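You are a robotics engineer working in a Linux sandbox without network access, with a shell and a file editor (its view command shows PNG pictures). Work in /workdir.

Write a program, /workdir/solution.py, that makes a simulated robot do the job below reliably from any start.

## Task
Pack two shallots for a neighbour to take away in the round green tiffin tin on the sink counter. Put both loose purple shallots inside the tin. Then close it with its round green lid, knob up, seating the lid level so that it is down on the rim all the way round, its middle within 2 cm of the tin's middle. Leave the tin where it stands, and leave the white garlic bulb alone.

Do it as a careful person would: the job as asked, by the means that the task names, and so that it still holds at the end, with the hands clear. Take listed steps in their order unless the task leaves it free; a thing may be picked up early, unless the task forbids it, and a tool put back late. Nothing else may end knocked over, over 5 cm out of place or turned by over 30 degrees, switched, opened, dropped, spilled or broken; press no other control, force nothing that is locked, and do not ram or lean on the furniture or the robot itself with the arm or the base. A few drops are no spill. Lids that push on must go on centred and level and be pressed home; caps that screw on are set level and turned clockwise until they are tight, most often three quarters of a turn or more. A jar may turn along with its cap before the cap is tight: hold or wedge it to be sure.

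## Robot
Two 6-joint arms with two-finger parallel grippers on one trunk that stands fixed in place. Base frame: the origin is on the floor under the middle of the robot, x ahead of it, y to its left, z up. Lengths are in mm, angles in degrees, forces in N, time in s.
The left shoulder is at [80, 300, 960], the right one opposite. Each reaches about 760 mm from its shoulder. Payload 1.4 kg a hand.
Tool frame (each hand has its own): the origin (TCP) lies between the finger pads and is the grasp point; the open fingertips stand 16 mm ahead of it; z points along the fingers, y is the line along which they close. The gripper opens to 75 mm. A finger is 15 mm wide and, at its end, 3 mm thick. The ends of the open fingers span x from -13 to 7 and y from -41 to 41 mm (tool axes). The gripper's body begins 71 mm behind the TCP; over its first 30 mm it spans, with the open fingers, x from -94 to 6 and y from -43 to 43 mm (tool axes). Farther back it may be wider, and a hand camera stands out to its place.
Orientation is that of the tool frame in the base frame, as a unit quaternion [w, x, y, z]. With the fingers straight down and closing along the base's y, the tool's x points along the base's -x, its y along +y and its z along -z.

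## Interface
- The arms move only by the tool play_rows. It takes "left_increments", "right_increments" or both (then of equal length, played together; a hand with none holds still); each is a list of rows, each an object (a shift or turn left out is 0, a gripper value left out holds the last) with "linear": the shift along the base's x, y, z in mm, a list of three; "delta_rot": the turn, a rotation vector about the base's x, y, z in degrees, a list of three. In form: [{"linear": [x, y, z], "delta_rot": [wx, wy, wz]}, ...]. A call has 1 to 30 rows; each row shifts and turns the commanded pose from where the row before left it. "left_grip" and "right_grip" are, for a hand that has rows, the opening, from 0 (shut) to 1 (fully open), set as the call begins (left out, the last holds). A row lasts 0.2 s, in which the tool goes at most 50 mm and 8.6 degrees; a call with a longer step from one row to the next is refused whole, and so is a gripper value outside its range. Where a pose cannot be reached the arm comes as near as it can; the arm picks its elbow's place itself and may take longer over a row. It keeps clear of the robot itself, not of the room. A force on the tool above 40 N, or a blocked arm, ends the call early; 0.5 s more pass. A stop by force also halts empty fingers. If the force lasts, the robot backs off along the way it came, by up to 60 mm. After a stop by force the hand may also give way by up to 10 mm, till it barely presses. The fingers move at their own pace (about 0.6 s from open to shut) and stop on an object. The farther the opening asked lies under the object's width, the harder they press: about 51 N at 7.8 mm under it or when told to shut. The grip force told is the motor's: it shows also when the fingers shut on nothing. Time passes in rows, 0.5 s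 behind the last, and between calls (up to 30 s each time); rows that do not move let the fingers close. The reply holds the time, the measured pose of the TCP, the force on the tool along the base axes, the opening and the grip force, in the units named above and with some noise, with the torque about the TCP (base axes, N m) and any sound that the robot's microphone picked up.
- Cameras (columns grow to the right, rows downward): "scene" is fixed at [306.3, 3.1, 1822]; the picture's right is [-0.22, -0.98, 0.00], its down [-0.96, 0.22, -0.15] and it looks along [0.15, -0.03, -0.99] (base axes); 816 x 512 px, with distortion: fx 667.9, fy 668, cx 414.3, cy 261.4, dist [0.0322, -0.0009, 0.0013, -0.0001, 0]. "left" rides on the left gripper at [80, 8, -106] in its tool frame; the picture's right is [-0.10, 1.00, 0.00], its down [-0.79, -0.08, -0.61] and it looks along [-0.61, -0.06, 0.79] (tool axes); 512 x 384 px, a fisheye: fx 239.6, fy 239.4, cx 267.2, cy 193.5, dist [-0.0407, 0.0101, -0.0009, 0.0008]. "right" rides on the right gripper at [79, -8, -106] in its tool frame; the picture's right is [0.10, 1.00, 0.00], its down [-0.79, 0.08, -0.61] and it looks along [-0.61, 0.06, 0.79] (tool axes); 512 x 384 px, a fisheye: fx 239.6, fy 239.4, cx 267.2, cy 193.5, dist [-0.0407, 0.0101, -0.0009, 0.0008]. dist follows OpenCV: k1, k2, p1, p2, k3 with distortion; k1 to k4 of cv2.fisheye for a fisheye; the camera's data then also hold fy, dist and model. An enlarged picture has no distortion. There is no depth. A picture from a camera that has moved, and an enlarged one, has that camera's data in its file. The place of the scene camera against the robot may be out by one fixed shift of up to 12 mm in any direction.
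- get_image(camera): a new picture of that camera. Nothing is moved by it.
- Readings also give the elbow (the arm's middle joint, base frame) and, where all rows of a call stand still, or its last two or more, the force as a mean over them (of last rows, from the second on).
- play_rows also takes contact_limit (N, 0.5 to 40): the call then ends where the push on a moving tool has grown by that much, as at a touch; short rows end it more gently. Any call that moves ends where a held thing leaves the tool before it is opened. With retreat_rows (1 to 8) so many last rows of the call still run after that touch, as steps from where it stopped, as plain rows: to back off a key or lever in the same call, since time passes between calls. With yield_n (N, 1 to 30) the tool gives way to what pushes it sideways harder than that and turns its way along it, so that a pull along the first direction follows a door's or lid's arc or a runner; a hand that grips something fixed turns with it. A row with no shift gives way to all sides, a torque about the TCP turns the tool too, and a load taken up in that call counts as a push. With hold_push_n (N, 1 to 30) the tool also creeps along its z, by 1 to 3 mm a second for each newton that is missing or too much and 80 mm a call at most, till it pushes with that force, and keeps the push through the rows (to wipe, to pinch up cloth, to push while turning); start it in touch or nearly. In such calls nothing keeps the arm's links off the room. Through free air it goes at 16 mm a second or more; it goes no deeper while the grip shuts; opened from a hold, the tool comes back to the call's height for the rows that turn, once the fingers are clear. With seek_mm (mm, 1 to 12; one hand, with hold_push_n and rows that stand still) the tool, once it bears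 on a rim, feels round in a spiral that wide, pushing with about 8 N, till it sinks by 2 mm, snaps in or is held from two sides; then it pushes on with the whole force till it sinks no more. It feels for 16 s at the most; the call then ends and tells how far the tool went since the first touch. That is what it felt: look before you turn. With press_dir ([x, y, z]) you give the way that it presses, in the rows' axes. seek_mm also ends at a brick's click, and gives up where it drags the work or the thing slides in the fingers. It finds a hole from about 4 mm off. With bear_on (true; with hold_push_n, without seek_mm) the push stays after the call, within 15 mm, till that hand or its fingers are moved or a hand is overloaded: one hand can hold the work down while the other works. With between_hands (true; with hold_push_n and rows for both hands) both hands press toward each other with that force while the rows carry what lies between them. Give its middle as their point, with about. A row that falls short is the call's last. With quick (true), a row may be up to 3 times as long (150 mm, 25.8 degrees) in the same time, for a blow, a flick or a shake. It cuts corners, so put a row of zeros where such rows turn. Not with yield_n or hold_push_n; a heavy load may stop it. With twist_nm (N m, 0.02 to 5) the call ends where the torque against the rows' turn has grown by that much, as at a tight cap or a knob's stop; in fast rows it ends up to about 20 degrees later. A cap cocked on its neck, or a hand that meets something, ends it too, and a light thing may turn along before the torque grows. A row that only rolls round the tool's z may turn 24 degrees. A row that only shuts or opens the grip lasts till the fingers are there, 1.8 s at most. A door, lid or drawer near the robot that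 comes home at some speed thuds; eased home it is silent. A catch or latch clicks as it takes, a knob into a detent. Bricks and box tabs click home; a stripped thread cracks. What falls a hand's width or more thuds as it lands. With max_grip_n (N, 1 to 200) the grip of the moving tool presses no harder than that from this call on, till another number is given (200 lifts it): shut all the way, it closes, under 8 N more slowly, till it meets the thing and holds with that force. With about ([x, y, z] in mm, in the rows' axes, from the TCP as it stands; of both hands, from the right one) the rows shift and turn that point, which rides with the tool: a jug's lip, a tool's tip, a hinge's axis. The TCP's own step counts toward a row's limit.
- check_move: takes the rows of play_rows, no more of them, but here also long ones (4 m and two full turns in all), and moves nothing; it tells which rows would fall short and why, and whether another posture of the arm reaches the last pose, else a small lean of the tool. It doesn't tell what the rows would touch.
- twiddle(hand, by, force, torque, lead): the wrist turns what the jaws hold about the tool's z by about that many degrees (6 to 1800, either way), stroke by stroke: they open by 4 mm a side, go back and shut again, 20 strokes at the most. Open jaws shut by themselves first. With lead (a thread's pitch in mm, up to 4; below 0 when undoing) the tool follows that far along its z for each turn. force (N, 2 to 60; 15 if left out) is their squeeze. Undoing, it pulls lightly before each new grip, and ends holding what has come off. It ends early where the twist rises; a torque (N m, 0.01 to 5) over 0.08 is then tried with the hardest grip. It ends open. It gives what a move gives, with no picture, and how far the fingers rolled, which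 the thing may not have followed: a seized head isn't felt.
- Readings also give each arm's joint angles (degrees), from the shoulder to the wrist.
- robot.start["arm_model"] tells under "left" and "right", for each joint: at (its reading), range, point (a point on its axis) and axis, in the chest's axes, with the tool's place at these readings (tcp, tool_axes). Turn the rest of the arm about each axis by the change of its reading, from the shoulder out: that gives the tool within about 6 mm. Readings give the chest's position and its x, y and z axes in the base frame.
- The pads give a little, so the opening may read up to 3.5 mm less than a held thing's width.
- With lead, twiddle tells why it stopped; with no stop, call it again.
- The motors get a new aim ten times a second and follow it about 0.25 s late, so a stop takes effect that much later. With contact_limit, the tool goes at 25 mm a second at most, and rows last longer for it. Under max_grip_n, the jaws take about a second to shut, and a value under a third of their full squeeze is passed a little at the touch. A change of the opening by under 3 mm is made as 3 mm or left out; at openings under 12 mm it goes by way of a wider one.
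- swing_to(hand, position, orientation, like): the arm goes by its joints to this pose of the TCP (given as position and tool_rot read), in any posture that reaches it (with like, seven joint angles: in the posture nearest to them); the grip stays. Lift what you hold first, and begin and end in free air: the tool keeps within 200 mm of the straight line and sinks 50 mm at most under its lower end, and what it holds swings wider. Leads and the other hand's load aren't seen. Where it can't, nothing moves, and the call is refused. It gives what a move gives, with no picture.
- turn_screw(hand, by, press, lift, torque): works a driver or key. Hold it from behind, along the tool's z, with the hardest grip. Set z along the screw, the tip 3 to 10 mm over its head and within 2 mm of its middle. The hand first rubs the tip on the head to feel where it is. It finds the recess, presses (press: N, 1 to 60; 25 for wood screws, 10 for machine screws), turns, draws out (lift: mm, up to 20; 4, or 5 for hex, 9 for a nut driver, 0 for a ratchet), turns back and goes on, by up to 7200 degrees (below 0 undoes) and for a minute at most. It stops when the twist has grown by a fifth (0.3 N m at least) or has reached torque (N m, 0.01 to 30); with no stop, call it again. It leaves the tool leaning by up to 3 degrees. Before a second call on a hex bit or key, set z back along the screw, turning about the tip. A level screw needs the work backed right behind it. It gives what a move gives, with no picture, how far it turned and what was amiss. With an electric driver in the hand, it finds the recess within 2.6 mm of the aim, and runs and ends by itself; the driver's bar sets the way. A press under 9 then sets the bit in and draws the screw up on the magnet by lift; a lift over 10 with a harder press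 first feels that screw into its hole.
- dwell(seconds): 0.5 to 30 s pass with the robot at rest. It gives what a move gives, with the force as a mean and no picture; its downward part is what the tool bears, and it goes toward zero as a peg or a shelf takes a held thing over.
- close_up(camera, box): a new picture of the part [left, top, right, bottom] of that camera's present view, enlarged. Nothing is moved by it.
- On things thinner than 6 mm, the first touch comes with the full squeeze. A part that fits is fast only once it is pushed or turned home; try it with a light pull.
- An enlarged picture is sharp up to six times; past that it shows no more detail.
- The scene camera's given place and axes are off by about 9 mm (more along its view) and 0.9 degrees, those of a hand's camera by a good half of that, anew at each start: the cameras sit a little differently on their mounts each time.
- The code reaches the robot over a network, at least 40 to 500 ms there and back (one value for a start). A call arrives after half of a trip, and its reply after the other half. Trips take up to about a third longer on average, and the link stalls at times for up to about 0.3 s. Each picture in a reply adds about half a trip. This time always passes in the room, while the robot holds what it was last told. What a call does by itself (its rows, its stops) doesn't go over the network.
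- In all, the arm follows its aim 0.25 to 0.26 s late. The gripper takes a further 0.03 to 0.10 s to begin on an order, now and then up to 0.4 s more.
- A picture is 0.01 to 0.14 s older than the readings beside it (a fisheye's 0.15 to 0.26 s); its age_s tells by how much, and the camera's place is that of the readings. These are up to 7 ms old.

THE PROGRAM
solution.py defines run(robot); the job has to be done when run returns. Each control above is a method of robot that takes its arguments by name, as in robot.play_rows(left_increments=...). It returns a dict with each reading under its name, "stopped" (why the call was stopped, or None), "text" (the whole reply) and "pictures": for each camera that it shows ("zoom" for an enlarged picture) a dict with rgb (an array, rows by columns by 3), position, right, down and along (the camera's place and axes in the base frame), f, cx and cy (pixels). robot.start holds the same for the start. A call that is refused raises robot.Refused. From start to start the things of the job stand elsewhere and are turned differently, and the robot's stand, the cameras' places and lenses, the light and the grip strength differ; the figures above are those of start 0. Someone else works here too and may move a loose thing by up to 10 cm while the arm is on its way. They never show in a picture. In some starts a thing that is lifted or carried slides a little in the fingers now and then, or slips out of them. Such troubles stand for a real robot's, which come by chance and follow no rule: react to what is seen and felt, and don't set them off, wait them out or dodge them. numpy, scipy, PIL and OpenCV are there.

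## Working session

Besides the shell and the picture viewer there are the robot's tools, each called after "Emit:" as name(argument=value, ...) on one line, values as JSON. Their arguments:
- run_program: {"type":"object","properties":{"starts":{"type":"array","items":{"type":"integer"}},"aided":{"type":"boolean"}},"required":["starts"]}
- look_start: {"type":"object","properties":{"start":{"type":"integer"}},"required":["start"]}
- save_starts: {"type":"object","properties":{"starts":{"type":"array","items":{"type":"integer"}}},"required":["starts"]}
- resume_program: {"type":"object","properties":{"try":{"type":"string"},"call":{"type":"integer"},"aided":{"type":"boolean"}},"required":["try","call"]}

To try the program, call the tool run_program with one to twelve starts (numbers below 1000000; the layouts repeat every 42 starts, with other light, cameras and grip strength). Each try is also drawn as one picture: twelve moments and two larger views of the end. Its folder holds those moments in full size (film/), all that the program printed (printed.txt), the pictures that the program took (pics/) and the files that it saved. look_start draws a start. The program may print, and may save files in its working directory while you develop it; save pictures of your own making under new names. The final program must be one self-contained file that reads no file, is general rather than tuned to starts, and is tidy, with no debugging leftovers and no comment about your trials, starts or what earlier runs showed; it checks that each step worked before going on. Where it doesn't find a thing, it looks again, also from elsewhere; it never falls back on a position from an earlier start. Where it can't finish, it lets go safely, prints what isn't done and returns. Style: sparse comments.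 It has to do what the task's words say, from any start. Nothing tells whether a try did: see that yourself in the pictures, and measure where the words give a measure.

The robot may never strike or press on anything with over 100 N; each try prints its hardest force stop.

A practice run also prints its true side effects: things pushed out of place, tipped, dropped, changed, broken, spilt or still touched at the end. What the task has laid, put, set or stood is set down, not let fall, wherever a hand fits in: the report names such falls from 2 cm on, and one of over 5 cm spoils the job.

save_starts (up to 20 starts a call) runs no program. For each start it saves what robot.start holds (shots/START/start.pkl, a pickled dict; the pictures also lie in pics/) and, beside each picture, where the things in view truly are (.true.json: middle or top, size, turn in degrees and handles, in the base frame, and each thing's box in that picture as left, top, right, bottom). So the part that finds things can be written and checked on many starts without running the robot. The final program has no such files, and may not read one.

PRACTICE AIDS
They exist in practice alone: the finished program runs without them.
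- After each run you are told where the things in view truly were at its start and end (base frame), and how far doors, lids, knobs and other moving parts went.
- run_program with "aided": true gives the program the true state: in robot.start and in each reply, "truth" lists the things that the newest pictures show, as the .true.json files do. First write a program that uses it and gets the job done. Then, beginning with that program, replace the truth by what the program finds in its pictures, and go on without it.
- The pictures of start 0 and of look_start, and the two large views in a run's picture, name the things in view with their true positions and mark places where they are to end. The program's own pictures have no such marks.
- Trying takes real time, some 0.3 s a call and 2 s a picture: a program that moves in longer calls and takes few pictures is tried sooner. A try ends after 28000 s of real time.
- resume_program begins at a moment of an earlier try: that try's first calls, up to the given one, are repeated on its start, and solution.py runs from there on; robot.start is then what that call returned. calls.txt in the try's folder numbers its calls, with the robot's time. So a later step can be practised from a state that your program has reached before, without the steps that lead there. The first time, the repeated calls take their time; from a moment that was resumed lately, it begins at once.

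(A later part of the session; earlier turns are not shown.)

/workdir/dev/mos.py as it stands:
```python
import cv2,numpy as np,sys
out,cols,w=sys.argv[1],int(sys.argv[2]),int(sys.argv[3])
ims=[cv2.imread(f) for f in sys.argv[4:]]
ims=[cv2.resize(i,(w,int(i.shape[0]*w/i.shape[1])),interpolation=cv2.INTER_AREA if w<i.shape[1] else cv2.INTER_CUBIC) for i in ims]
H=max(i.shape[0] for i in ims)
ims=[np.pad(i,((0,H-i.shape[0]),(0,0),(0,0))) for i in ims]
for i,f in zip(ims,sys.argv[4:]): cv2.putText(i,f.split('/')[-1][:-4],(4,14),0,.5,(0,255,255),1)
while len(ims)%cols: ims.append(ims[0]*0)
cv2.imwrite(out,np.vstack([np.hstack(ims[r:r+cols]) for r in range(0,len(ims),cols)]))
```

```bash
cd /workdir/runs/008_start0; ls; cut -c1-260 dbg.txt
```

```text
calls.txt
dbg.txt
film
film.png
pics
printed.txt
solution.py
v01_gather.jpg
v02_left.jpg
v03_right.jpg
v04_right.jpg
v05_right.jpg
v06_right.jpg
v07_gather.jpg
v08_right.jpg
v09_right.jpg
v10_right.jpg
v11_gather.jpg
v12_right.jpg
v13_gather.jpg
v14_right.jpg
v15_right.jpg
v16_right.jpg
v17_right.jpg
v18_right.jpg
v19_right.jpg
v20_right.jpg
v21_gather.jpg
    text left joints allow a turn about the tool's z of: [120.0, -120.0]
  glide t 2.0 to [398.  302.4 955.9] err [ 0.7 -0.6  0.5] [-0.1  0.  -0. ] F [-0.1, -0.2, -2.7] w 75.0  calls 1
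    text left joints allow a turn about the tool's z of: [120.0, -120.0]
mount [ 1.2 -2.8  4.2] [-0.1  0.2 -0.1]
    text right joints allow a turn about the tool's z of: [120.0, -120.0]
  glide t 8.5 to [ 398.3 -302.8  954.8] err [-0.5 -1.3 -0.5] [-0.   0.1  0.2] F [0.8, 0.1, -0.9] w 75.0  calls 1
    text right joints allow a turn about the tool's z of: [120.0, -120.0]
mount [ 0.8  0.4 -4.3] [-0.4  0.1  0.1]
gather v1 corner [436.5  13.5] ('tin', [576, -116, 860]) ('lid', [493, 105, 860]) ('shallot', [522, -254, 860]) ('shallot', [651, 95, 860]) ('garlic', [770, -24, 860]) packed []
   truth [('shallot', [634.0, 95.0, 880.0], 0), ('shallot', [508.0, -247.0, 881.0], 0), ('fin lid', [482.0, 104.0, 888.0], 0), ('fin tin', [561.0, -110.0, 890.0], 0)]
    text left joints allow a turn about the tool's z of: [120.0, -120.0]
  travel left t 19.6 at [ 421.9   10.3 1030.1] dq [ 0.1  0.1 -0.  -0.2  0.1  0.4] w 75.0
look v2 left dx [11.2  1.  -2.8] dr [-0.9  0.5 -1.3] z 0.8 -> shift [11.2  1.  -2.8] twist [-0.9  0.5 -1.3] tin:1.00/0.83 lid:0.38/1.00 shallot:1.00/0.85 shallot:1.00/0.51 th [[-1.0, 2.7], [1.7, -3.3], [0.1, 2.0], [-1.4, -1.4]]
   truth [('shallot', [634.0, 95.0, 880.0], 0), ('shallot', [508.0, -247.0, 881.0], 0), ('fin lid', [482.0, 104.0, 888.0], 0), ('fin tin', [561.0, -110.0, 890.0], 0), ('ic bulb', [750.0, -20.0, 884.0], 0)]
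    text left joints allow a turn about the tool's z of: [120.0, -120.0]
  travel left t 26.0 at [ 299.2  459.7 1006.4] dq [ 0.1 -0.2  0.3  0.2 -0.4 -0.3] w 75.0
    text right joints allow a turn about the tool's z of: [120.0, -120.0]
  travel right t 30.1 at [ 388.7 -181.7 1029.8] dq [-0.   0.4 -0.3 -0.1 -0.2 -0.4] w 75.0
look v3 right dx [ 10.9 -10.4  -8.2] dr [-0.1  2.9  0.3] z 0.7 -> shift [ 10.9 -10.4  -8.2] twist [-0.1  2.9  0.3] tin:1.00/0.96 lid:0.75/1.00 shallot:1.00/0.95 shallot:0.00/0.00 th [[-1.1, -0.2], [0.5, 0.0], [-0.1, 0.9], [0.0, 0.0]]
   truth [('shallot', [634.0, 95.0, 880.0], 0), ('shallot', [508.0, -247.0, 881.0], 0), ('fin lid', [482.0, 104.0, 888.0], 0), ('fin tin', [561.0, -110.0, 890.0], 0), ('ic bulb', [750.0, -20.0, 884.0], 0)]
    text right joints allow a turn about the tool's z of: [120.0, -120.0]
  travel right t 34.6 at [ 299.  -469.2 1002.1] dq [ 0.1 -0.3  0.2  0.2  0.   0.2] w 75.0
  plan left cost 4.6 gap 9.1 [ -7.1  52.    6.5   0.6  -0.4   6.4  42.9 -51.1] end [ 593.  -127.8  891.9]
  plan right cost 1.5 gap 8.9 [10.7 40.2 -0.   0.5  0.3  2.4  1.7 -0.1] end [ 590.8 -102.8  889. ]
  plan left cost 14.5 gap 3.4 [ 27.6  62.  -18.7   1.   48.2  37.7  -0.1] end [ 513.6 -246.   884.9]
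  plan right cost 4.4 gap 6.7 [-7.6 61.4 -3.2  0.6 62.1 19.8 12.6] end [ 513.9 -250.6  881.3]
  plan left cost 7.3 gap 7.5 [ 45.2  48.2   6.2   0.8  50.9  44.8 -16.2] end [643.9  89.9 884.9]
  plan right cost 5.2 gap 4.0 [ 3.2 54.3  9.3  1.  61.3 33.5 14. ] end [643.7  87.7 885.7]
    text right joints allow a turn about the tool's z of: [110.0, -120.0]
  travel right t 43.7 at [ 490.7 -240.4  957.2] dq [ 0.1  0.1  0.3  0.2 -0.1  0.1] w 75.0
look v4 right dx [ 3.6  2.5 -4.6] dr [ 0.4  0.9 -0.9] z 0.9 -> shift [ 14.6  -7.9 -12.9] twist [ 0.3  3.7 -0.6] tin:1.00/0.65 lid:0.13/0.72 shallot:1.00/0.74 shallot:1.00/0.79 th [[-0.7, -0.8], [-0.0, -0.3], [-1.6, -0.9], [0.2, 0.5]]
   truth [('shallot', [634.0, 95.0, 880.0], 0), ('shallot', [508.0, -247.0, 881.0], 0), ('fin lid', [482.0, 104.0, 888.0], 0), ('fin tin', [561.0, -110.0, 890.0], 0), ('ic bulb', [750.0, -20.0, 884.0], 0)]
  plan right cost 3.6 gap 6.6 [-7.6 61.4 -3.2  0.6 62.1 19.8 12.6] end [ 512.3 -251.5  881.2]
    text right joints allow a turn about the tool's z of: [110.0, -120.0]
  grip (62.051396045285124,) w 62.0 0.1 at [ 494.4 -238.3  952.2] F [-0.1, 0.3, 2.6]
    text right joints allow a turn about the tool's z of: [110.0, -120.0]
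    text right joints allow a turn about the tool's z of: [110.0, -120.0]
  glide t 49.5 to [ 503.4 -252.4  917.2] err [ 0.9 -0.2  1.6] [ 0.2 -0.4 -0.2] F [-1.6, -0.1, -1.9] w 62.0 3 calls 2
look v5 right dx [ 0.6  2.3 -1.7] dr [-0.2  0.3 -0.1] z 0.9 -> shift [ 15.2  -5.7 -14.6] twist [ 0.1  4.  -0.7] tin:0.97/0.72 lid:0.07/0.89 shallot:1.00/0.69 shallot:0.51/0.55 th [[-3.0, -3.4], [0.9, -0.4], [-0.5, -0.5], [1.1, -0.9]]
   truth [('shallot', [634.0, 95.0, 880.0], 0), ('shallot', [508.0, -247.0, 881.0], 0), ('fin lid', [482.0, 104.0, 888.0], 0), ('fin tin', [561.0, -110.0, 890.0], 0), ('ic bulb', [750.0, -20.0, 884.0], 0)]
  plan right cost 3.4 gap 6.7 [-7.6 61.4 -3.2  0.6 62.1 19.8 12.6] end [ 511.8 -252.   881.3]
    text right joints allow a turn about the tool's z of: [110.0, -120.0]
  glide t 51.7 to [ 505.6 -252.7  906.5] err [-1.7 -0.8 -1.1] [ 0.1  0.1 -0.2] F [0.4, 1.6, 2.1] w 62.0 3 calls 1
    text right joints allow a turn about the tool's z of: [110.0, -120.0]
  glide t 53.8 to [ 511.8 -252.   881.3] err [-0.3 -0.1 -0.2] [-0.1  0.3  0. ] F [-0.1, 0.8, 1.5] w 62.0 1.5 calls 1
    text right joints allow a turn about the tool's z of: [110.0, -120.0]
  grip (0, 18.0) w 31.0 14.8 at [ 511.9 -252.1  880.5] F [-0.5, 0.8, 2.4]
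    text right joints allow a turn about the tool's z of: [110.0, -120.0]
  glide t 60.4 to [ 503.  -252.9  917.3] err [-0.5  0.1 -1.6] [-0.2  0.5  0.2] F [-0.4, -0.8, -2.8] w 31.0  calls 1
    text right joints allow a turn about the tool's z of: [110.0, -120.0]
  glide t 62.5 to [ 490.8 -241.5  961.3] err [-0.4 -0.4 -0.9] [-0.3  0.5  0.3] F [0.8, -1.0, -2.7] w 31.0  calls 1
  plan right cost 2.2 gap 14.0 [  0.1  14.4 -12.8  -0.4  -0.4   6.   34.2 -17.6] end [ 556.4 -129.2  896.4]
    text right joints allow a turn about the tool's z of: [130.0, -100.0]
  travel right t 67.1 at [ 530.  -157.4  975.5] dq [ 0.  -0.1  0.3 -0.3 -0.2  0.1] w 31.0
look v6 right dx [-2.6 -4.2  9.4] dr [-0.8 -0.9  1. ] z 1.9 -> shift [12.6 -9.9 -5.2] twist [-0.7  3.1  0.3] tin:0.80/0.94 lid:0.74/0.99 shallot:0.51/1.00 th [[4.3, 5.2], [-0.5, -1.5], [-2.1, -0.9]]
   truth [('shallot', [634.0, 95.0, 880.0], 0), ('shallot', [518.0, -157.0, 980.0], 47), ('fin lid', [482.0, 104.0, 888.0], 0), ('fin tin', [561.0, -110.0, 890.0], 0), ('ic bulb', [750.0, -20.0, 884.0], 0)]
  plan right cost 3.3 gap 11.1 [  0.4  14.8 -13.2  -0.4  -0.4   5.9  34.  -18.3] end [ 557.3 -127.7  896.4]
    text right joints allow a turn about the tool's z of: [130.0, -100.0]
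    text right joints allow a turn about the tool's z of: [130.0, -100.0]
    text right joints allow a turn about the tool's z of: [130.0, -100.0]
  glide t 71.8 to [ 531.1 -156.1  976.4] err [-0.6  0.4  0.4] [0.1 0.4 0.2] F [-5.4, -2.5, -1.9] w 31.0 3 calls 3
    text right joints allow a turn about the tool's z of: [130.0, -110.0]
    text right joints allow a turn about the tool's z of: [130.0, -110.0]
    text right joints allow a turn about the tool's z of: [130.0, -110.0]
  glide t 77.3 to [ 542.8 -132.7  932.4] err [1.7 1.  1.5] [ 0.1 -0.5 -0.2] F [4.9, 1.1, 1.1] w 31.0 3 calls 3
    text right joints allow a turn about the tool's z of: [130.0, -110.0]
  glide t 79.8 to [ 557.3 -127.7  896.4] err [-0.7 -1.7 -0.9] [-0.3  0.2  0.1] F [-7.8, -2.1, -1.3] w 31.0  calls 1
    text right joints allow a turn about the tool's z of: [130.0, -110.0]
  grip (46.0,) w 46.0 0.1 at [ 557.9 -128.5  895.8] F [-2.4, -0.2, 0.7]
    text right joints allow a turn about the tool's z of: [130.0, -110.0]
  glide t 83.6 to [ 542.8 -132.7  932.4] err [ 1.3  1.1 -6.5] [-0.5  0.3 -0. ] F [1.7, -0.4, -2.3] w 46.0  calls 1
    text right joints allow a turn about the tool's z of: [130.0, -100.0]
  glide t 86.0 to [ 531.1 -156.1  976.4] err [ 2.4  0.6 -3.3] [-0.7 -0.2 -0.2] F [1.9, 1.4, -0.1] w 46.0  calls 1
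    text right joints allow a turn about the tool's z of: [130.0, -100.0]
  grip (75.0,) w 75.0 0.1 at [ 533.4 -155.7  974. ] F [5.9, 3.5, 2.6]
    text right joints allow a turn about the tool's z of: [120.0, -120.0]
  travel right t 93.0 at [ 301.8 -471.  1006. ] dq [-0.1  0.  -0.2  0.1  0.  -0.4] w 75.0
gather v7 corner [436.5  13.5] ('tin', [576, -116, 860]) ('lid', [493, 105, 860]) ('shallot', [651, 95, 860]) ('garlic', [770, -24, 860]) packed [[557.0, -132.0]]
   truth [('shallot', [634.0, 95.0, 880.0], 0), ('shallot', [532.0, -117.0, 884.0], 40), ('fin lid', [482.0, 104.0, 888.0], 0), ('fin tin', [561.0, -110.0, 890.0], 0)]
  plan left cost 4.8 gap 8.7 [  8.7  53.5  -6.5   0.6  -0.4   7.   53.  -26. ] end [ 595.9 -130.9  892.3]
  plan right cost 0.9 gap 9.0 [-3.3 32.1  2.8  0.3  0.1  3.2 38.6 28.8] end [ 585.2 -111.6  890.4]
  plan left cost 7.4 gap 5.6 [ 44.7  47.6   6.6   0.6  51.2  40.4 -21.7] end [645.1  91.9 883.2]
  plan right cost 4.9 gap 4.3 [  4.2  54.   12.7   0.9  61.6  44.6 -12.1] end [645.   89.4 884.8]
    text right joints allow a turn about the tool's z of: [110.0, -130.0]
    text right joints allow a turn about the tool's z of: [110.0, -130.0]
  travel right t 104.8 at [613.6  53.3 961.6] dq [ 0.  -0.3  0.9 -0.4 -0.4 -0.1] w 75.0
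look v8 right dx [  2.9  -3.5 -10. ] dr [ 1.   0.3 -0.2] z 1.4 -> shift [ 15.5 -13.4 -15.2] twist [0.2 3.4 0.1] tin:0.26/0.52 lid:0.28/1.00 shallot:1.00/0.72 th [[0.5, 3.4], [0.6, -2.1], [-2.0, -0.1]]
   truth [('shallot', [634.0, 95.0, 880.0], 0), ('shallot', [532.0, -117.0, 884.0], 40), ('fin lid', [482.0, 104.0, 888.0], 0), ('fin tin', [561.0, -110.0, 890.0], 0), ('ic bulb', [750.0, -20.0, 884.0], 0)]
  plan right cost 4.6 gap 4.1 [  4.2  54.   12.7   0.9  61.6  44.6 -12.1] end [643.   89.3 884.6]
    text right joints allow a turn about the tool's z of: [110.0, -130.0]
  grip (61.587038725501024,) w 61.6 0.0 at [617.3  52.  953.8] F [-0.4, -1.3, 0.7]
    text right joints allow a turn about the tool's z of: [110.0, -130.0]
  glide t 109.0 to [612.7  54.5 964.6] err [ 1.9  0.3 -6.8] [-0.6 -0.2 -0.3] F [6.6, 3.4, 0.8] w 61.6  calls 1
    text right joints allow a turn about the tool's z of: [100.0, -130.0]
  glide t 111.3 to [626.3  78.2 920.6] err [ 0.  -0.7 -0.9] [-0.2 -0.2  0. ] F [-7.3, -5.5, -0.4] w 61.6 3 calls 1
look v9 right dx [ 0.6  0.6 -1. ] dr [ 0.2 -0.  -0.2] z 0.4 -> shift [ 16.1 -12.7 -16.2] twist [ 0.4  3.4 -0. ] tin:0.09/0.00 lid:0.30/0.73 shallot:1.00/0.62 th [[0.0, 0.0], [-0.0, -1.0], [-1.1, -0.4]]
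   truth [('shallot', [634.0, 95.0, 880.0], 0), ('shallot', [532.0, -117.0, 884.0], 40), ('fin lid', [482.0, 104.0, 888.0], 0), ('fin tin', [561.0, -110.0, 890.0], 0), ('ic bulb', [750.0, -20.0, 884.0], 0)]
  plan right cost 3.9 gap 4.4 [  4.6  53.7  10.8   0.9  62.   44.7 -11.8] end [641.9  89.1 884.5]
    text right joints allow a turn about the tool's z of: [110.0, -120.0]
    text right joints allow a turn about the tool's z of: [110.0, -120.0]
  glide t 114.8 to [630.2  81.2 909.7] err [-0.3 -0.2 -1.5] [-0.3 -0.   0.2] F [-0.6, -0.8, -1.6] w 61.6 3 calls 2
    text right joints allow a turn about the tool's z of: [110.0, -120.0]
    text right joints allow a turn about the tool's z of: [110.0, -120.0]
  glide t 118.2 to [641.9  89.1 884.5] err [ 0.4 -0.8 -0.7] [-0.   0.1 -0. ] F [-14.4, -9.0, -1.4] w 61.6 1.5 calls 2
    text right joints allow a turn about the tool's z of: [110.0, -120.0]
  grip (0, 18.0) w 30.0 14.9 at [643.2  87.6 880.2] F [4.0, 3.1, 1.1]
    text right joints allow a turn about the tool's z of: [110.0, -120.0]
  glide t 125.0 to [625.2  77.9 920.5] err [ -1.7  -0.2 -10.4] [-0.9  1.1 -0.1] F [4.7, 3.4, -0.5] w 30.0  calls 1
    text right joints allow a turn about the tool's z of: [110.0, -120.0]
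  glide t 127.3 to [611.4  54.4 964.5] err [-1.7  1.4 -8.3] [-0.5  0.9  0. ] F [6.9, 3.8, 0.3] w 30.0  calls 1
  plan right cost 0.4 gap 11.8 [ 5.5 31.5 -3.   0.3  0.2  1.1 23.6 31.6] end [ 585.7 -109.9  893.3]
    text right joints allow a turn about the tool's z of: [120.0, -110.0]
  travel right t 131.8 at [551.4 -88.5 967.9] dq [ 0.   0.5  0.2  0.3 -0.   0.1] w 30.0
look v10 right dx [-2.3  4.4  5.7] dr [-1.1 -0.2 -0.1] z 0.8 -> shift [ 13.8  -8.3 -10.5] twist [-0.6  3.2 -0.1] tin:0.98/0.79 lid:0.75/0.96 th [[-1.1, 0.1], [1.8, -1.6]]
   truth [('shallot', [541.0, -77.0, 972.0], 24), ('shallot', [532.0, -117.0, 884.0], 40), ('fin lid', [482.0, 104.0, 888.0], 0), ('fin tin', [561.0, -110.0, 890.0], 0), ('ic bulb', [750.0, -20.0, 884.0], 0)]
  plan right cost 0.4 gap 12.0 [ 6.2 31.9 -2.1  0.3  0.1  1.2 24.2 31.8] end [ 584.6 -107.9  893.3]
    text right joints allow a turn about the tool's z of: [120.0, -110.0]
    text right joints allow a turn about the tool's z of: [120.0, -110.0]
  glide t 134.9 to [551.  -86.4 973.3] err [-0.1  0.  -0.8] [-0.1  0.1  0. ] F [-0.7, 0.9, -1.9] w 30.0 3 calls 2
    text right joints allow a turn about the tool's z of: [120.0, -110.0]
  glide t 137.7 to [ 574.4 -111.6  929.3] err [0.9 0.6 0. ] [ 0.2 -0.  -0.3] F [-0.1, 0.5, 1.9] w 30.0 3 calls 1
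    text right joints allow a turn about the tool's z of: [120.0, -110.0]
  glide t 140.2 to [ 584.6 -107.9  893.3] err [-0.  -0.1  1.3] [-0.1  0.   0. ] F [-0.4, 0.4, 1.5] w 30.0  calls 1
    text right joints allow a turn about the tool's z of: [120.0, -110.0]
  grip (46.0,) w 46.0 0.1 at [ 584.2 -108.2  893.6] F [-3.0, -1.1, -0.3]
    text right joints allow a turn about the tool's z of: [120.0, -110.0]
  glide t 143.9 to [ 574.4 -111.6  929.3] err [-0.1 -0.5 -0.8] [ 0.1 -0.1 -0.1] F [1.9, 1.0, -1.2] w 46.0  calls 1
    text right joints allow a turn about the tool's z of: [120.0, -110.0]
  glide t 146.3 to [551.  -86.4 973.3] err [-0.9 -0.3 -1.5] [-0.1  0.   0. ] F [-0.3, -0.3, -2.6] w 46.0  calls 1
    text right joints allow a turn about the tool's z of: [120.0, -110.0]
  grip (75.0,) w 75.0 0.0 at [550.2 -86.5 972.7] F [0.3, -1.1, -1.9]
    text right joints allow a turn about the tool's z of: [120.0, -120.0]
  travel right t 154.1 at [ 302.3 -468.7 1002.8] dq [ 0.1 -0.7 -0.   0.  -0.3  0.2] w 75.0
gather v11 corner [436.5  13.5] ('tin', [576, -116, 860]) ('lid', [493, 105, 860]) ('garlic', [770, -24, 860]) packed [[587.0, -113.0], [550.0, -128.0]]
   truth [('shallot', [572.0, -107.0, 884.0], 0), ('shallot', [532.0, -117.0, 884.0], 40), ('fin lid', [482.0, 104.0, 888.0], 0), ('fin tin', [561.0, -110.0, 890.0], 0)]
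  plan left cost 0.4 gap 29.9 [-0.3 54.5  0.  18.  -0.2] end [ 572.9 -113.5  957. ]
  plan left cost 1.1 gap 13.8 [-0.1 62.   0.   0.4  0. ] end [490.  106.5 902.6]
  plan right cost 0.1 gap 31.1 [-0.  42.   0.   0.   0.1] end [ 571.7 -117.4  957.9]
  plan right cost 1.1 gap 13.8 [-0.1 62.   0.   0.  -0. ] end [490.6 103.  902.6]
    text right joints allow a turn about the tool's z of: [110.0, -120.0]
    text right joints allow a turn about the tool's z of: [110.0, -120.0]
  travel right t 166.2 at [490.4 102.7 971.4] dq [ 0.1  0.1 -0.1  0.3 -0.3  0.4] w 75.0
   !! look the tin is not where it was
look v12 right dx [ 2.  -3.6 -7.6] dr [ 1.2  0.4 -0. ] z 1.1 -> shift [ 13.8  -8.3 -10.5] twist [-0.6  3.2 -0.1] tin:0.34/0.20 lid:0.60/0.90 th [[1.2, 3.0], [-1.8, -1.8]]
   truth [('shallot', [572.0, -107.0, 884.0], 0), ('shallot', [532.0, -117.0, 884.0], 40), ('fin lid', [482.0, 104.0, 888.0], 0), ('fin tin', [561.0, -110.0, 890.0], 0), ('ic bulb', [750.0, -20.0, 884.0], 0)]
    text right joints allow a turn about the tool's z of: [110.0, -120.0]
  grip (75.0,) w 75.0 0.0 at [490.4 102.7 971.3] F [-2.0, -1.1, -0.3]
    text right joints allow a turn about the tool's z of: [120.0, -120.0]
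    text right joints allow a turn about the tool's z of: [120.0, -120.0]
  travel right t 176.5 at [ 302.4 -467.4 1001.9] dq [ 0.2 -0.6  0.1  0.1  0.1 -0.4] w 75.0
gather v13 corner [436.5  13.5] ('tin', [576, -116, 860]) ('lid', [493, 105, 860]) ('garlic', [770, -24, 860]) packed [[587.0, -113.0], [549.0, -128.0]]
   truth [('shallot', [572.0, -107.0, 884.0], 0), ('shallot', [532.0, -117.0, 884.0], 40), ('fin lid', [482.0, 104.0, 888.0], 0), ('fin tin', [561.0, -110.0, 890.0], 0)]
    text right joints allow a turn about the tool's z of: [120.0, -120.0]
  travel right t 181.1 at [ 387.1 -183.2 1027.4] dq [ 0.1  0.3  0.1  0.1 -0.4  0.4] w 75.0
look v14 right dx [-0.3 -4.9  2.3] dr [ 0.1 -0.2 -0.3] z 0.7 -> shift [ 13.5 -13.2  -8.2] twist [-0.5  3.  -0.5] tin:1.00/0.96 lid:0.76/1.00 th [[-1.3, 2.6], [1.3, -2.3]]
   truth [('shallot', [572.0, -107.0, 884.0], 0), ('shallot', [532.0, -117.0, 884.0], 40), ('fin lid', [482.0, 104.0, 888.0], 0), ('fin tin', [561.0, -110.0, 890.0], 0), ('ic bulb', [750.0, -20.0, 884.0], 0)]
    text right joints allow a turn about the tool's z of: [120.0, -120.0]
  travel right t 185.6 at [ 302.3 -472.8 1004.7] dq [ 0.1 -0.6  0.   0.1  0.1 -0.6] w 75.0
  plan left cost 0.4 gap 30.1 [ 0.4 54.4  0.  15.9 -0.7] end [ 571.7 -110.9  957. ]
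  plan left cost 1.1 gap 13.8 [-0.2 62.   0.   0.  -0.1] end [491.3 104.1 902.6]
  plan right cost 0.1 gap 31.1 [-0.  42.   0.   0.   0.1] end [ 570.4 -114.8  957.9]
  plan right cost 1.1 gap 13.8 [ 0.1 62.   0.   0.  -0.2] end [491.9 100.6 902.6]
    text right joints allow a turn about the tool's z of: [110.0, -120.0]
    text right joints allow a turn about the tool's z of: [110.0, -120.0]
  travel right t 196.8 at [490.7 100.  969.6] dq [ 0.2  0.1  0.1  0.4 -0.5  0.4] w 75.0
look v15 right dx [ 3.7 -0.  -9.6] dr [ 0.6  0.7 -0.2] z 1.4 -> shift [ 17.2 -13.2 -17.8] twist [ 0.   3.8 -0.6] tin:0.33/0.14 lid:0.61/0.82 th [[0.5, 1.2], [-1.7, -1.2]]
   truth [('shallot', [572.0, -107.0, 884.0], 0), ('shallot', [532.0, -117.0, 884.0], 40), ('fin lid', [482.0, 104.0, 888.0], 0), ('fin tin', [561.0, -110.0, 890.0], 0), ('ic bulb', [750.0, -20.0, 884.0], 0)]
  plan right cost 1.1 gap 13.8 [ 0.1 62.   0.   0.  -0.2] end [490.2  99.4 902.6]
    text right joints allow a turn about the tool's z of: [110.0, -120.0]
  grip (75.0,) w 75.0 0.0 at [494.5 100.1 960.2] F [-3.1, -4.0, -0.1]
    text right joints allow a turn about the tool's z of: [110.0, -120.0]
  glide t 200.3 to [490.3  99.3 972.6] err [-0.1  1.1  2.3] [ 0.  -0.3 -0.1] F [2.6, 1.4, -0.8] w 75.0  calls 1
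    text right joints allow a turn about the tool's z of: [110.0, -120.0]
  glide t 202.4 to [490.2  99.4 934.1] err [1.1 1.2 1.8] [ 0.3 -0.1 -0.1] F [-1.5, -1.2, 1.0] w 75.0 3 calls 1
look v16 right dx [ 0.1  0.5 -0.2] dr [-0.1  0.2  0.1] z 0.5 -> shift [ 17.2 -12.6 -18. ] twist [-0.   4.  -0.5] tin:0.26/0.26 lid:1.00/0.74 th [[-0.2, -0.3], [-0.0, -1.4]]
   truth [('shallot', [572.0, -107.0, 884.0], 0), ('shallot', [532.0, -117.0, 884.0], 40), ('fin lid', [482.0, 104.0, 888.0], 0), ('fin tin', [561.0, -110.0, 890.0], 0), ('ic bulb', [750.0, -20.0, 884.0], 0)]
  plan right cost 1.1 gap 13.8 [ 0.1 62.   0.   0.  -0.2] end [490.1  98.  902.6]
    text right joints allow a turn about the tool's z of: [110.0, -120.0]
  glide t 204.7 to [490.1  98.  924.6] err [-0.7  0.1 -0.4] [-0.3  0.2 -0.1] F [-0.9, 0.8, 2.3] w 75.0 3 calls 1
    text right joints allow a turn about the tool's z of: [110.0, -120.0]
  glide t 206.6 to [490.1  98.  902.6] err [-0.1  0.1  0.1] [-0.3  0.  -0. ] F [0.3, 0.6, 2.1] w 75.0 1.5 calls 1
    text right joints allow a turn about the tool's z of: [110.0, -120.0]
  grip (0, 45.0) w 39.0 43.4 at [490.   97.5 902.1] F [-0.7, 0.5, 2.3]
    text right joints allow a turn about the tool's z of: [110.0, -120.0]
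  glide t 211.6 to [490.1  98.  934.1] err [-0.5 -4.9 -9.8] [-1.3  1.  -0.3] F [0.1, -0.2, -3.0] w 39.0  calls 1
    text right joints allow a turn about the tool's z of: [110.0, -120.0]
  glide t 213.7 to [490.2  97.9 972.6] err [ -3.6  -1.6 -10.4] [-1.2  1.3  0.2] F [0.5, -0.3, -3.4] w 39.0  calls 1
look v17 right dx [-0.2 -0.2 -1.3] dr [-0.1 -0.   0.2] z 0.6 -> shift [ 17.  -12.9 -19.3] twist [-0.1  4.  -0.3] tin:0.35/0.19 lid:0.88/0.40 th [[0.6, 0.7]]
   held [32.6  0.  24.3] moved [-2.9 -0.4  1.4  2.9 -3.  -0. ] lid-tin [-85.7 211.2  60.5] tilt 2.3
   truth [('shallot', [572.0, -107.0, 884.0], 0), ('shallot', [532.0, -117.0, 884.0], 40), ('fin lid', [479.0, 101.0, 947.0], 2), ('fin tin', [561.0, -110.0, 890.0], 0), ('ic bulb', [750.0, -20.0, 884.0], 0)]
  plan right cost 0.0 gap 29.7 [-0.   0.   0.1] end [ 572.4 -112.6  954.5]
    text right joints allow a turn about the tool's z of: [120.0, -120.0]
  travel right t 219.9 at [ 570.2 -116.5  998.1] dq [-0.2  0.1  0.4  0.8 -0.1 -0.4] w 39.0
look v18 right dx [0.9 5.5 2.1] dr [-0.2 -0.8  0.3] z 0.8 -> shift [ 17.9  -7.3 -17.2] twist [-0.3  3.3  0.1] tin:0.47/0.88 lid:0.79/0.40 th [[-0.3, -1.8]]
   held [32.4  1.6 26.7] moved [-0.2  1.6  2.5  0.   0.6 -0. ] lid-tin [ 0.3  5.6 98.5] tilt 1.0
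   truth [('shallot', [572.0, -107.0, 884.0], 0), ('shallot', [532.0, -117.0, 884.0], 40), ('fin lid', [558.0, -106.0, 988.0], 5), ('fin tin', [561.0, -110.0, 890.0], 0), ('ic bulb', [750.0, -20.0, 884.0], 0)]
  plan right cost 0.0 gap 30.5 [-0.   0.   0.1] end [ 570.2 -116.5  955.6]
    text right joints allow a turn about the tool's z of: [120.0, -120.0]
    text right joints allow a turn about the tool's z of: [120.0, -120.0]
    text right joints allow a turn about the tool's z of: [120.0, -120.0]
    text right joints allow a turn about the tool's z of: [120.0, -120.0]
  glide t 226.4 to [ 570.2 -116.5  981.6] err [-0.4 -0.5 -1.5] [-0.1  0.3  0. ] F [-3.7, -1.6, -2.2] w 39.0 1 calls 4
look v19 right dx [ 0.1 -0.1  1. ] dr [ 0.   0.  -0.1] z 0.5 -> shift [ 18.   -7.4 -16.3] twist [-0.3  3.3  0. ] tin:0.38/0.91 lid:0.65/0.34 th [[-0.2, 0.4]]
   held [32.4  2.  26.7] moved [ 0.   0.3 -0.   0.   0.7  0. ] lid-tin [-0.5 -0.9 79.4] tilt 0.9
   truth [('shallot', [572.0, -107.0, 884.0], 0), ('shallot', [532.0, -117.0, 884.0], 40), ('fin lid', [557.0, -113.0, 969.0], 5), ('fin tin', [561.0, -110.0, 890.0], 0), ('ic bulb', [750.0, -20.0, 884.0], 0)]
  plan right cost 0.0 gap 30.8 [-0.   0.   0.1] end [ 569.6 -116.2  955.6]
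    text right joints allow a turn about the tool's z of: [120.0, -120.0]
    text right joints allow a turn about the tool's z of: [120.0, -120.0]
    text right joints allow a turn about the tool's z of: [120.0, -120.0]
    text right joints allow a turn about the tool's z of: [120.0, -120.0]
  glide t 232.8 to [ 569.6 -116.2  968.6] err [-0.4 -0.6 -0.8] [-0.   0.2 -0. ] F [-3.6, -0.5, -2.4] w 39.0 1 calls 4
   !! look the lid is not seen in the hand
look v20 right dx [ 1.  -1.3 -1.7] dr [-1.6  0.5  0. ] z 0.3 -> shift [ 18.   -7.4 -16.3] twist [-0.3  3.3  0. ] lid:0.60/0.27 tin:0.36/0.81 th 
   held [32.4  2.  26.7] moved [ 1.  -1.3 -1.7 -1.6  0.5  0. ] lid-tin [-0.5 -0.6 66.1] tilt 0.2
   truth [('shallot', [572.0, -107.0, 884.0], 0), ('shallot', [532.0, -117.0, 884.0], 40), ('fin lid', [557.0, -113.0, 955.0], 4), ('fin tin', [561.0, -110.0, 890.0], 0), ('ic bulb', [750.0, -20.0, 884.0], 0)]
    text right joints allow a turn about the tool's z of: [120.0, -120.0]
  grip (75.0,) w 75.0 0.1 at [ 570.7 -116.   971.1] F [-2.5, -0.9, -1.3]
    text right joints allow a turn about the tool's z of: [120.0, -120.0]
  travel right t 240.5 at [ 307.8 -467.1  998.3] dq [ 0.2 -1.   0.  -0.2  0.1 -0.6] w 75.0
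gather v21 corner [436.5  13.5] ('tin', [574, -126, 860]) ('garlic', [770, -24, 860]) packed [[587.0, -124.0], [551.0, -142.0]]
   truth [('shallot', [572.0, -118.0, 884.0], 0), ('shallot', [538.0, -132.0, 885.0], 38), ('fin lid', [555.0, -225.0, 934.0], 22), ('fin tin', [561.0, -120.0, 890.0], 0)]
  plan left cost 0.4 gap 30.0 [-0.1 55.6  0.  17.5  0.9] end [ 570.8 -123.4  956.9]
Traceback (most recent call last):
  File "solution.py", line 1108, in run
    try: _run(_Spy(robot))
         ~~~~^^^^^^^^^^^^^
  File "solution.py", line 1039, in run
    Job(robot).run()
    ~~~~~~~~~~~~~~^^
  File "solution.py", line 1029, in run
    elif self.is_closed(self.close()):
                        ~~~~~~~~~~^^
  File "solution.py", line 980, in close
    plan = plan_lid_pick(arm, scene, lid, leans)
  File "solution.py", line 778, in plan_lid_pick
    return choose(arm, scene, layout, [-55, leans[0], 0], [55, leans[1], 0], 70., target=lid, like=like)
  File "solution.py", line 1052, in g
    try: r = f(*a, **k)
             ~^^^^^^^^^
  File "solution.py", line 734, in choose
    x = minimise(total, low, high, None if like is None else like.x, 1400 if like is None else 400)
  File "solution.py", line 513, in minimise
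    best = x[np.argsort(cost(x))[:20]]
                        ~~~~^^^
  File "solution.py", line 732, in total
    return weigh(x)[6] + (0 if like is None else 10 * norm((x - like.x) / np.maximum(high - low, 1)))
           ~~~~~^^^
  File "solution.py", line 716, in weigh
    point, R, held, opening, cost = layout(x)
                                    ~~~~~~^^^
  File "solution.py", line 773, in layout
    point = lid.place(KNOB_HEIGHT * UP)
            ^^^^^^^^^
AttributeError: 'NoneType' object has no attribute 'place'

real 666.1
```

View /workdir/runs/008_start0/film.png

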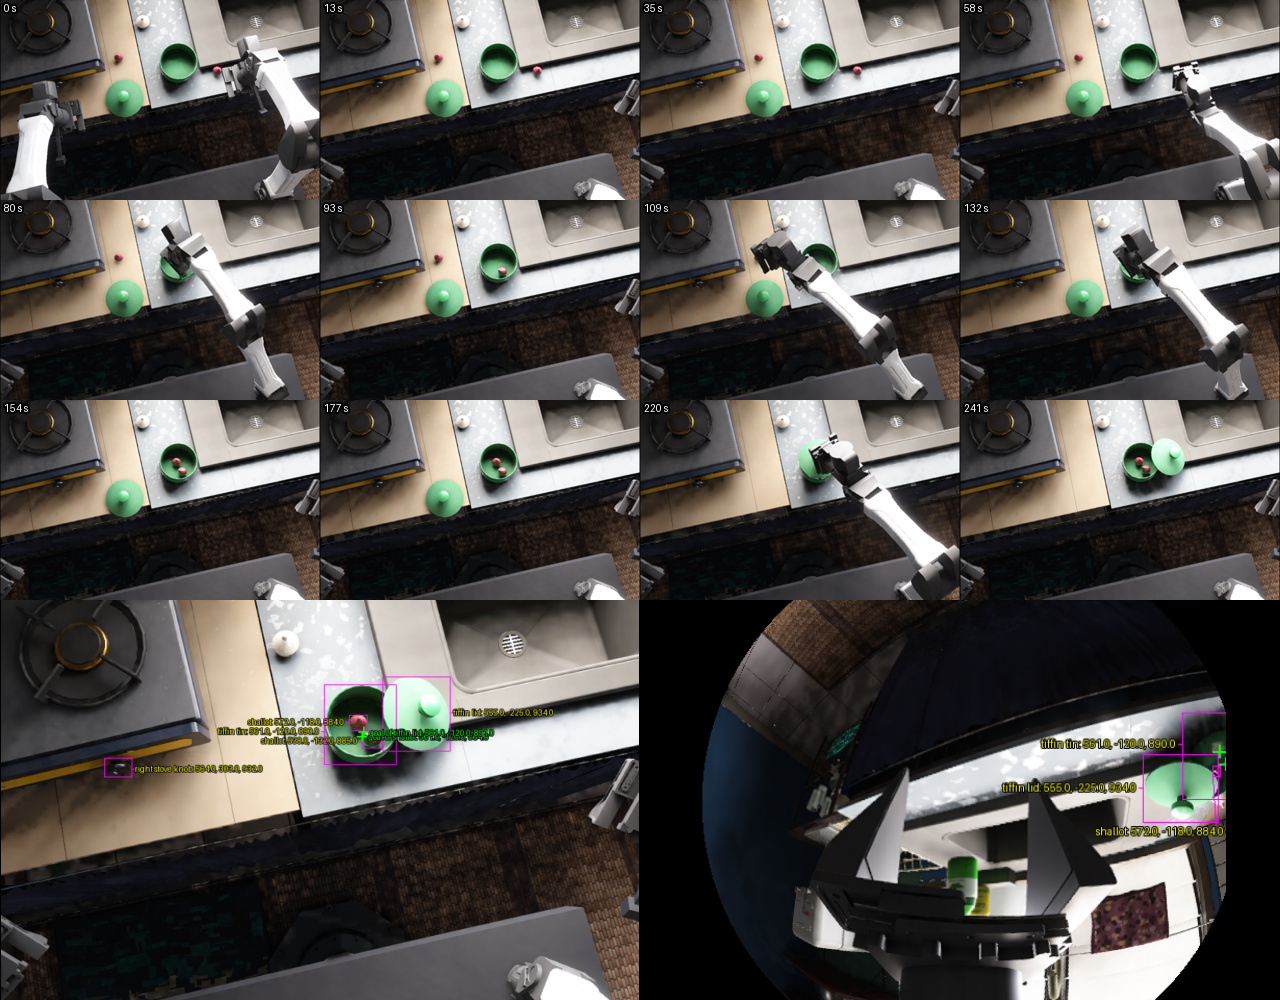

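```bash
cd /workdir/runs/008_start0; python3 ../../dev/mos.py /tmp/a.png 3 660 v05*.jpg v06*.jpg v09*.jpg v12*.jpg v16*.jpg v17*.jpg v18*.jpg v19*.jpg v20*.jpg; ls pics | head; tail -3 calls.txt
```

```text
000_left.json
000_left.png
000_right.json
000_right.png
000_scene.json
000_scene.png
002_left.json
002_left.png
005_left.json
005_left.png
103 234.8 s play_rows
104 240.5 s play_rows
105 240.7 s get_image
```

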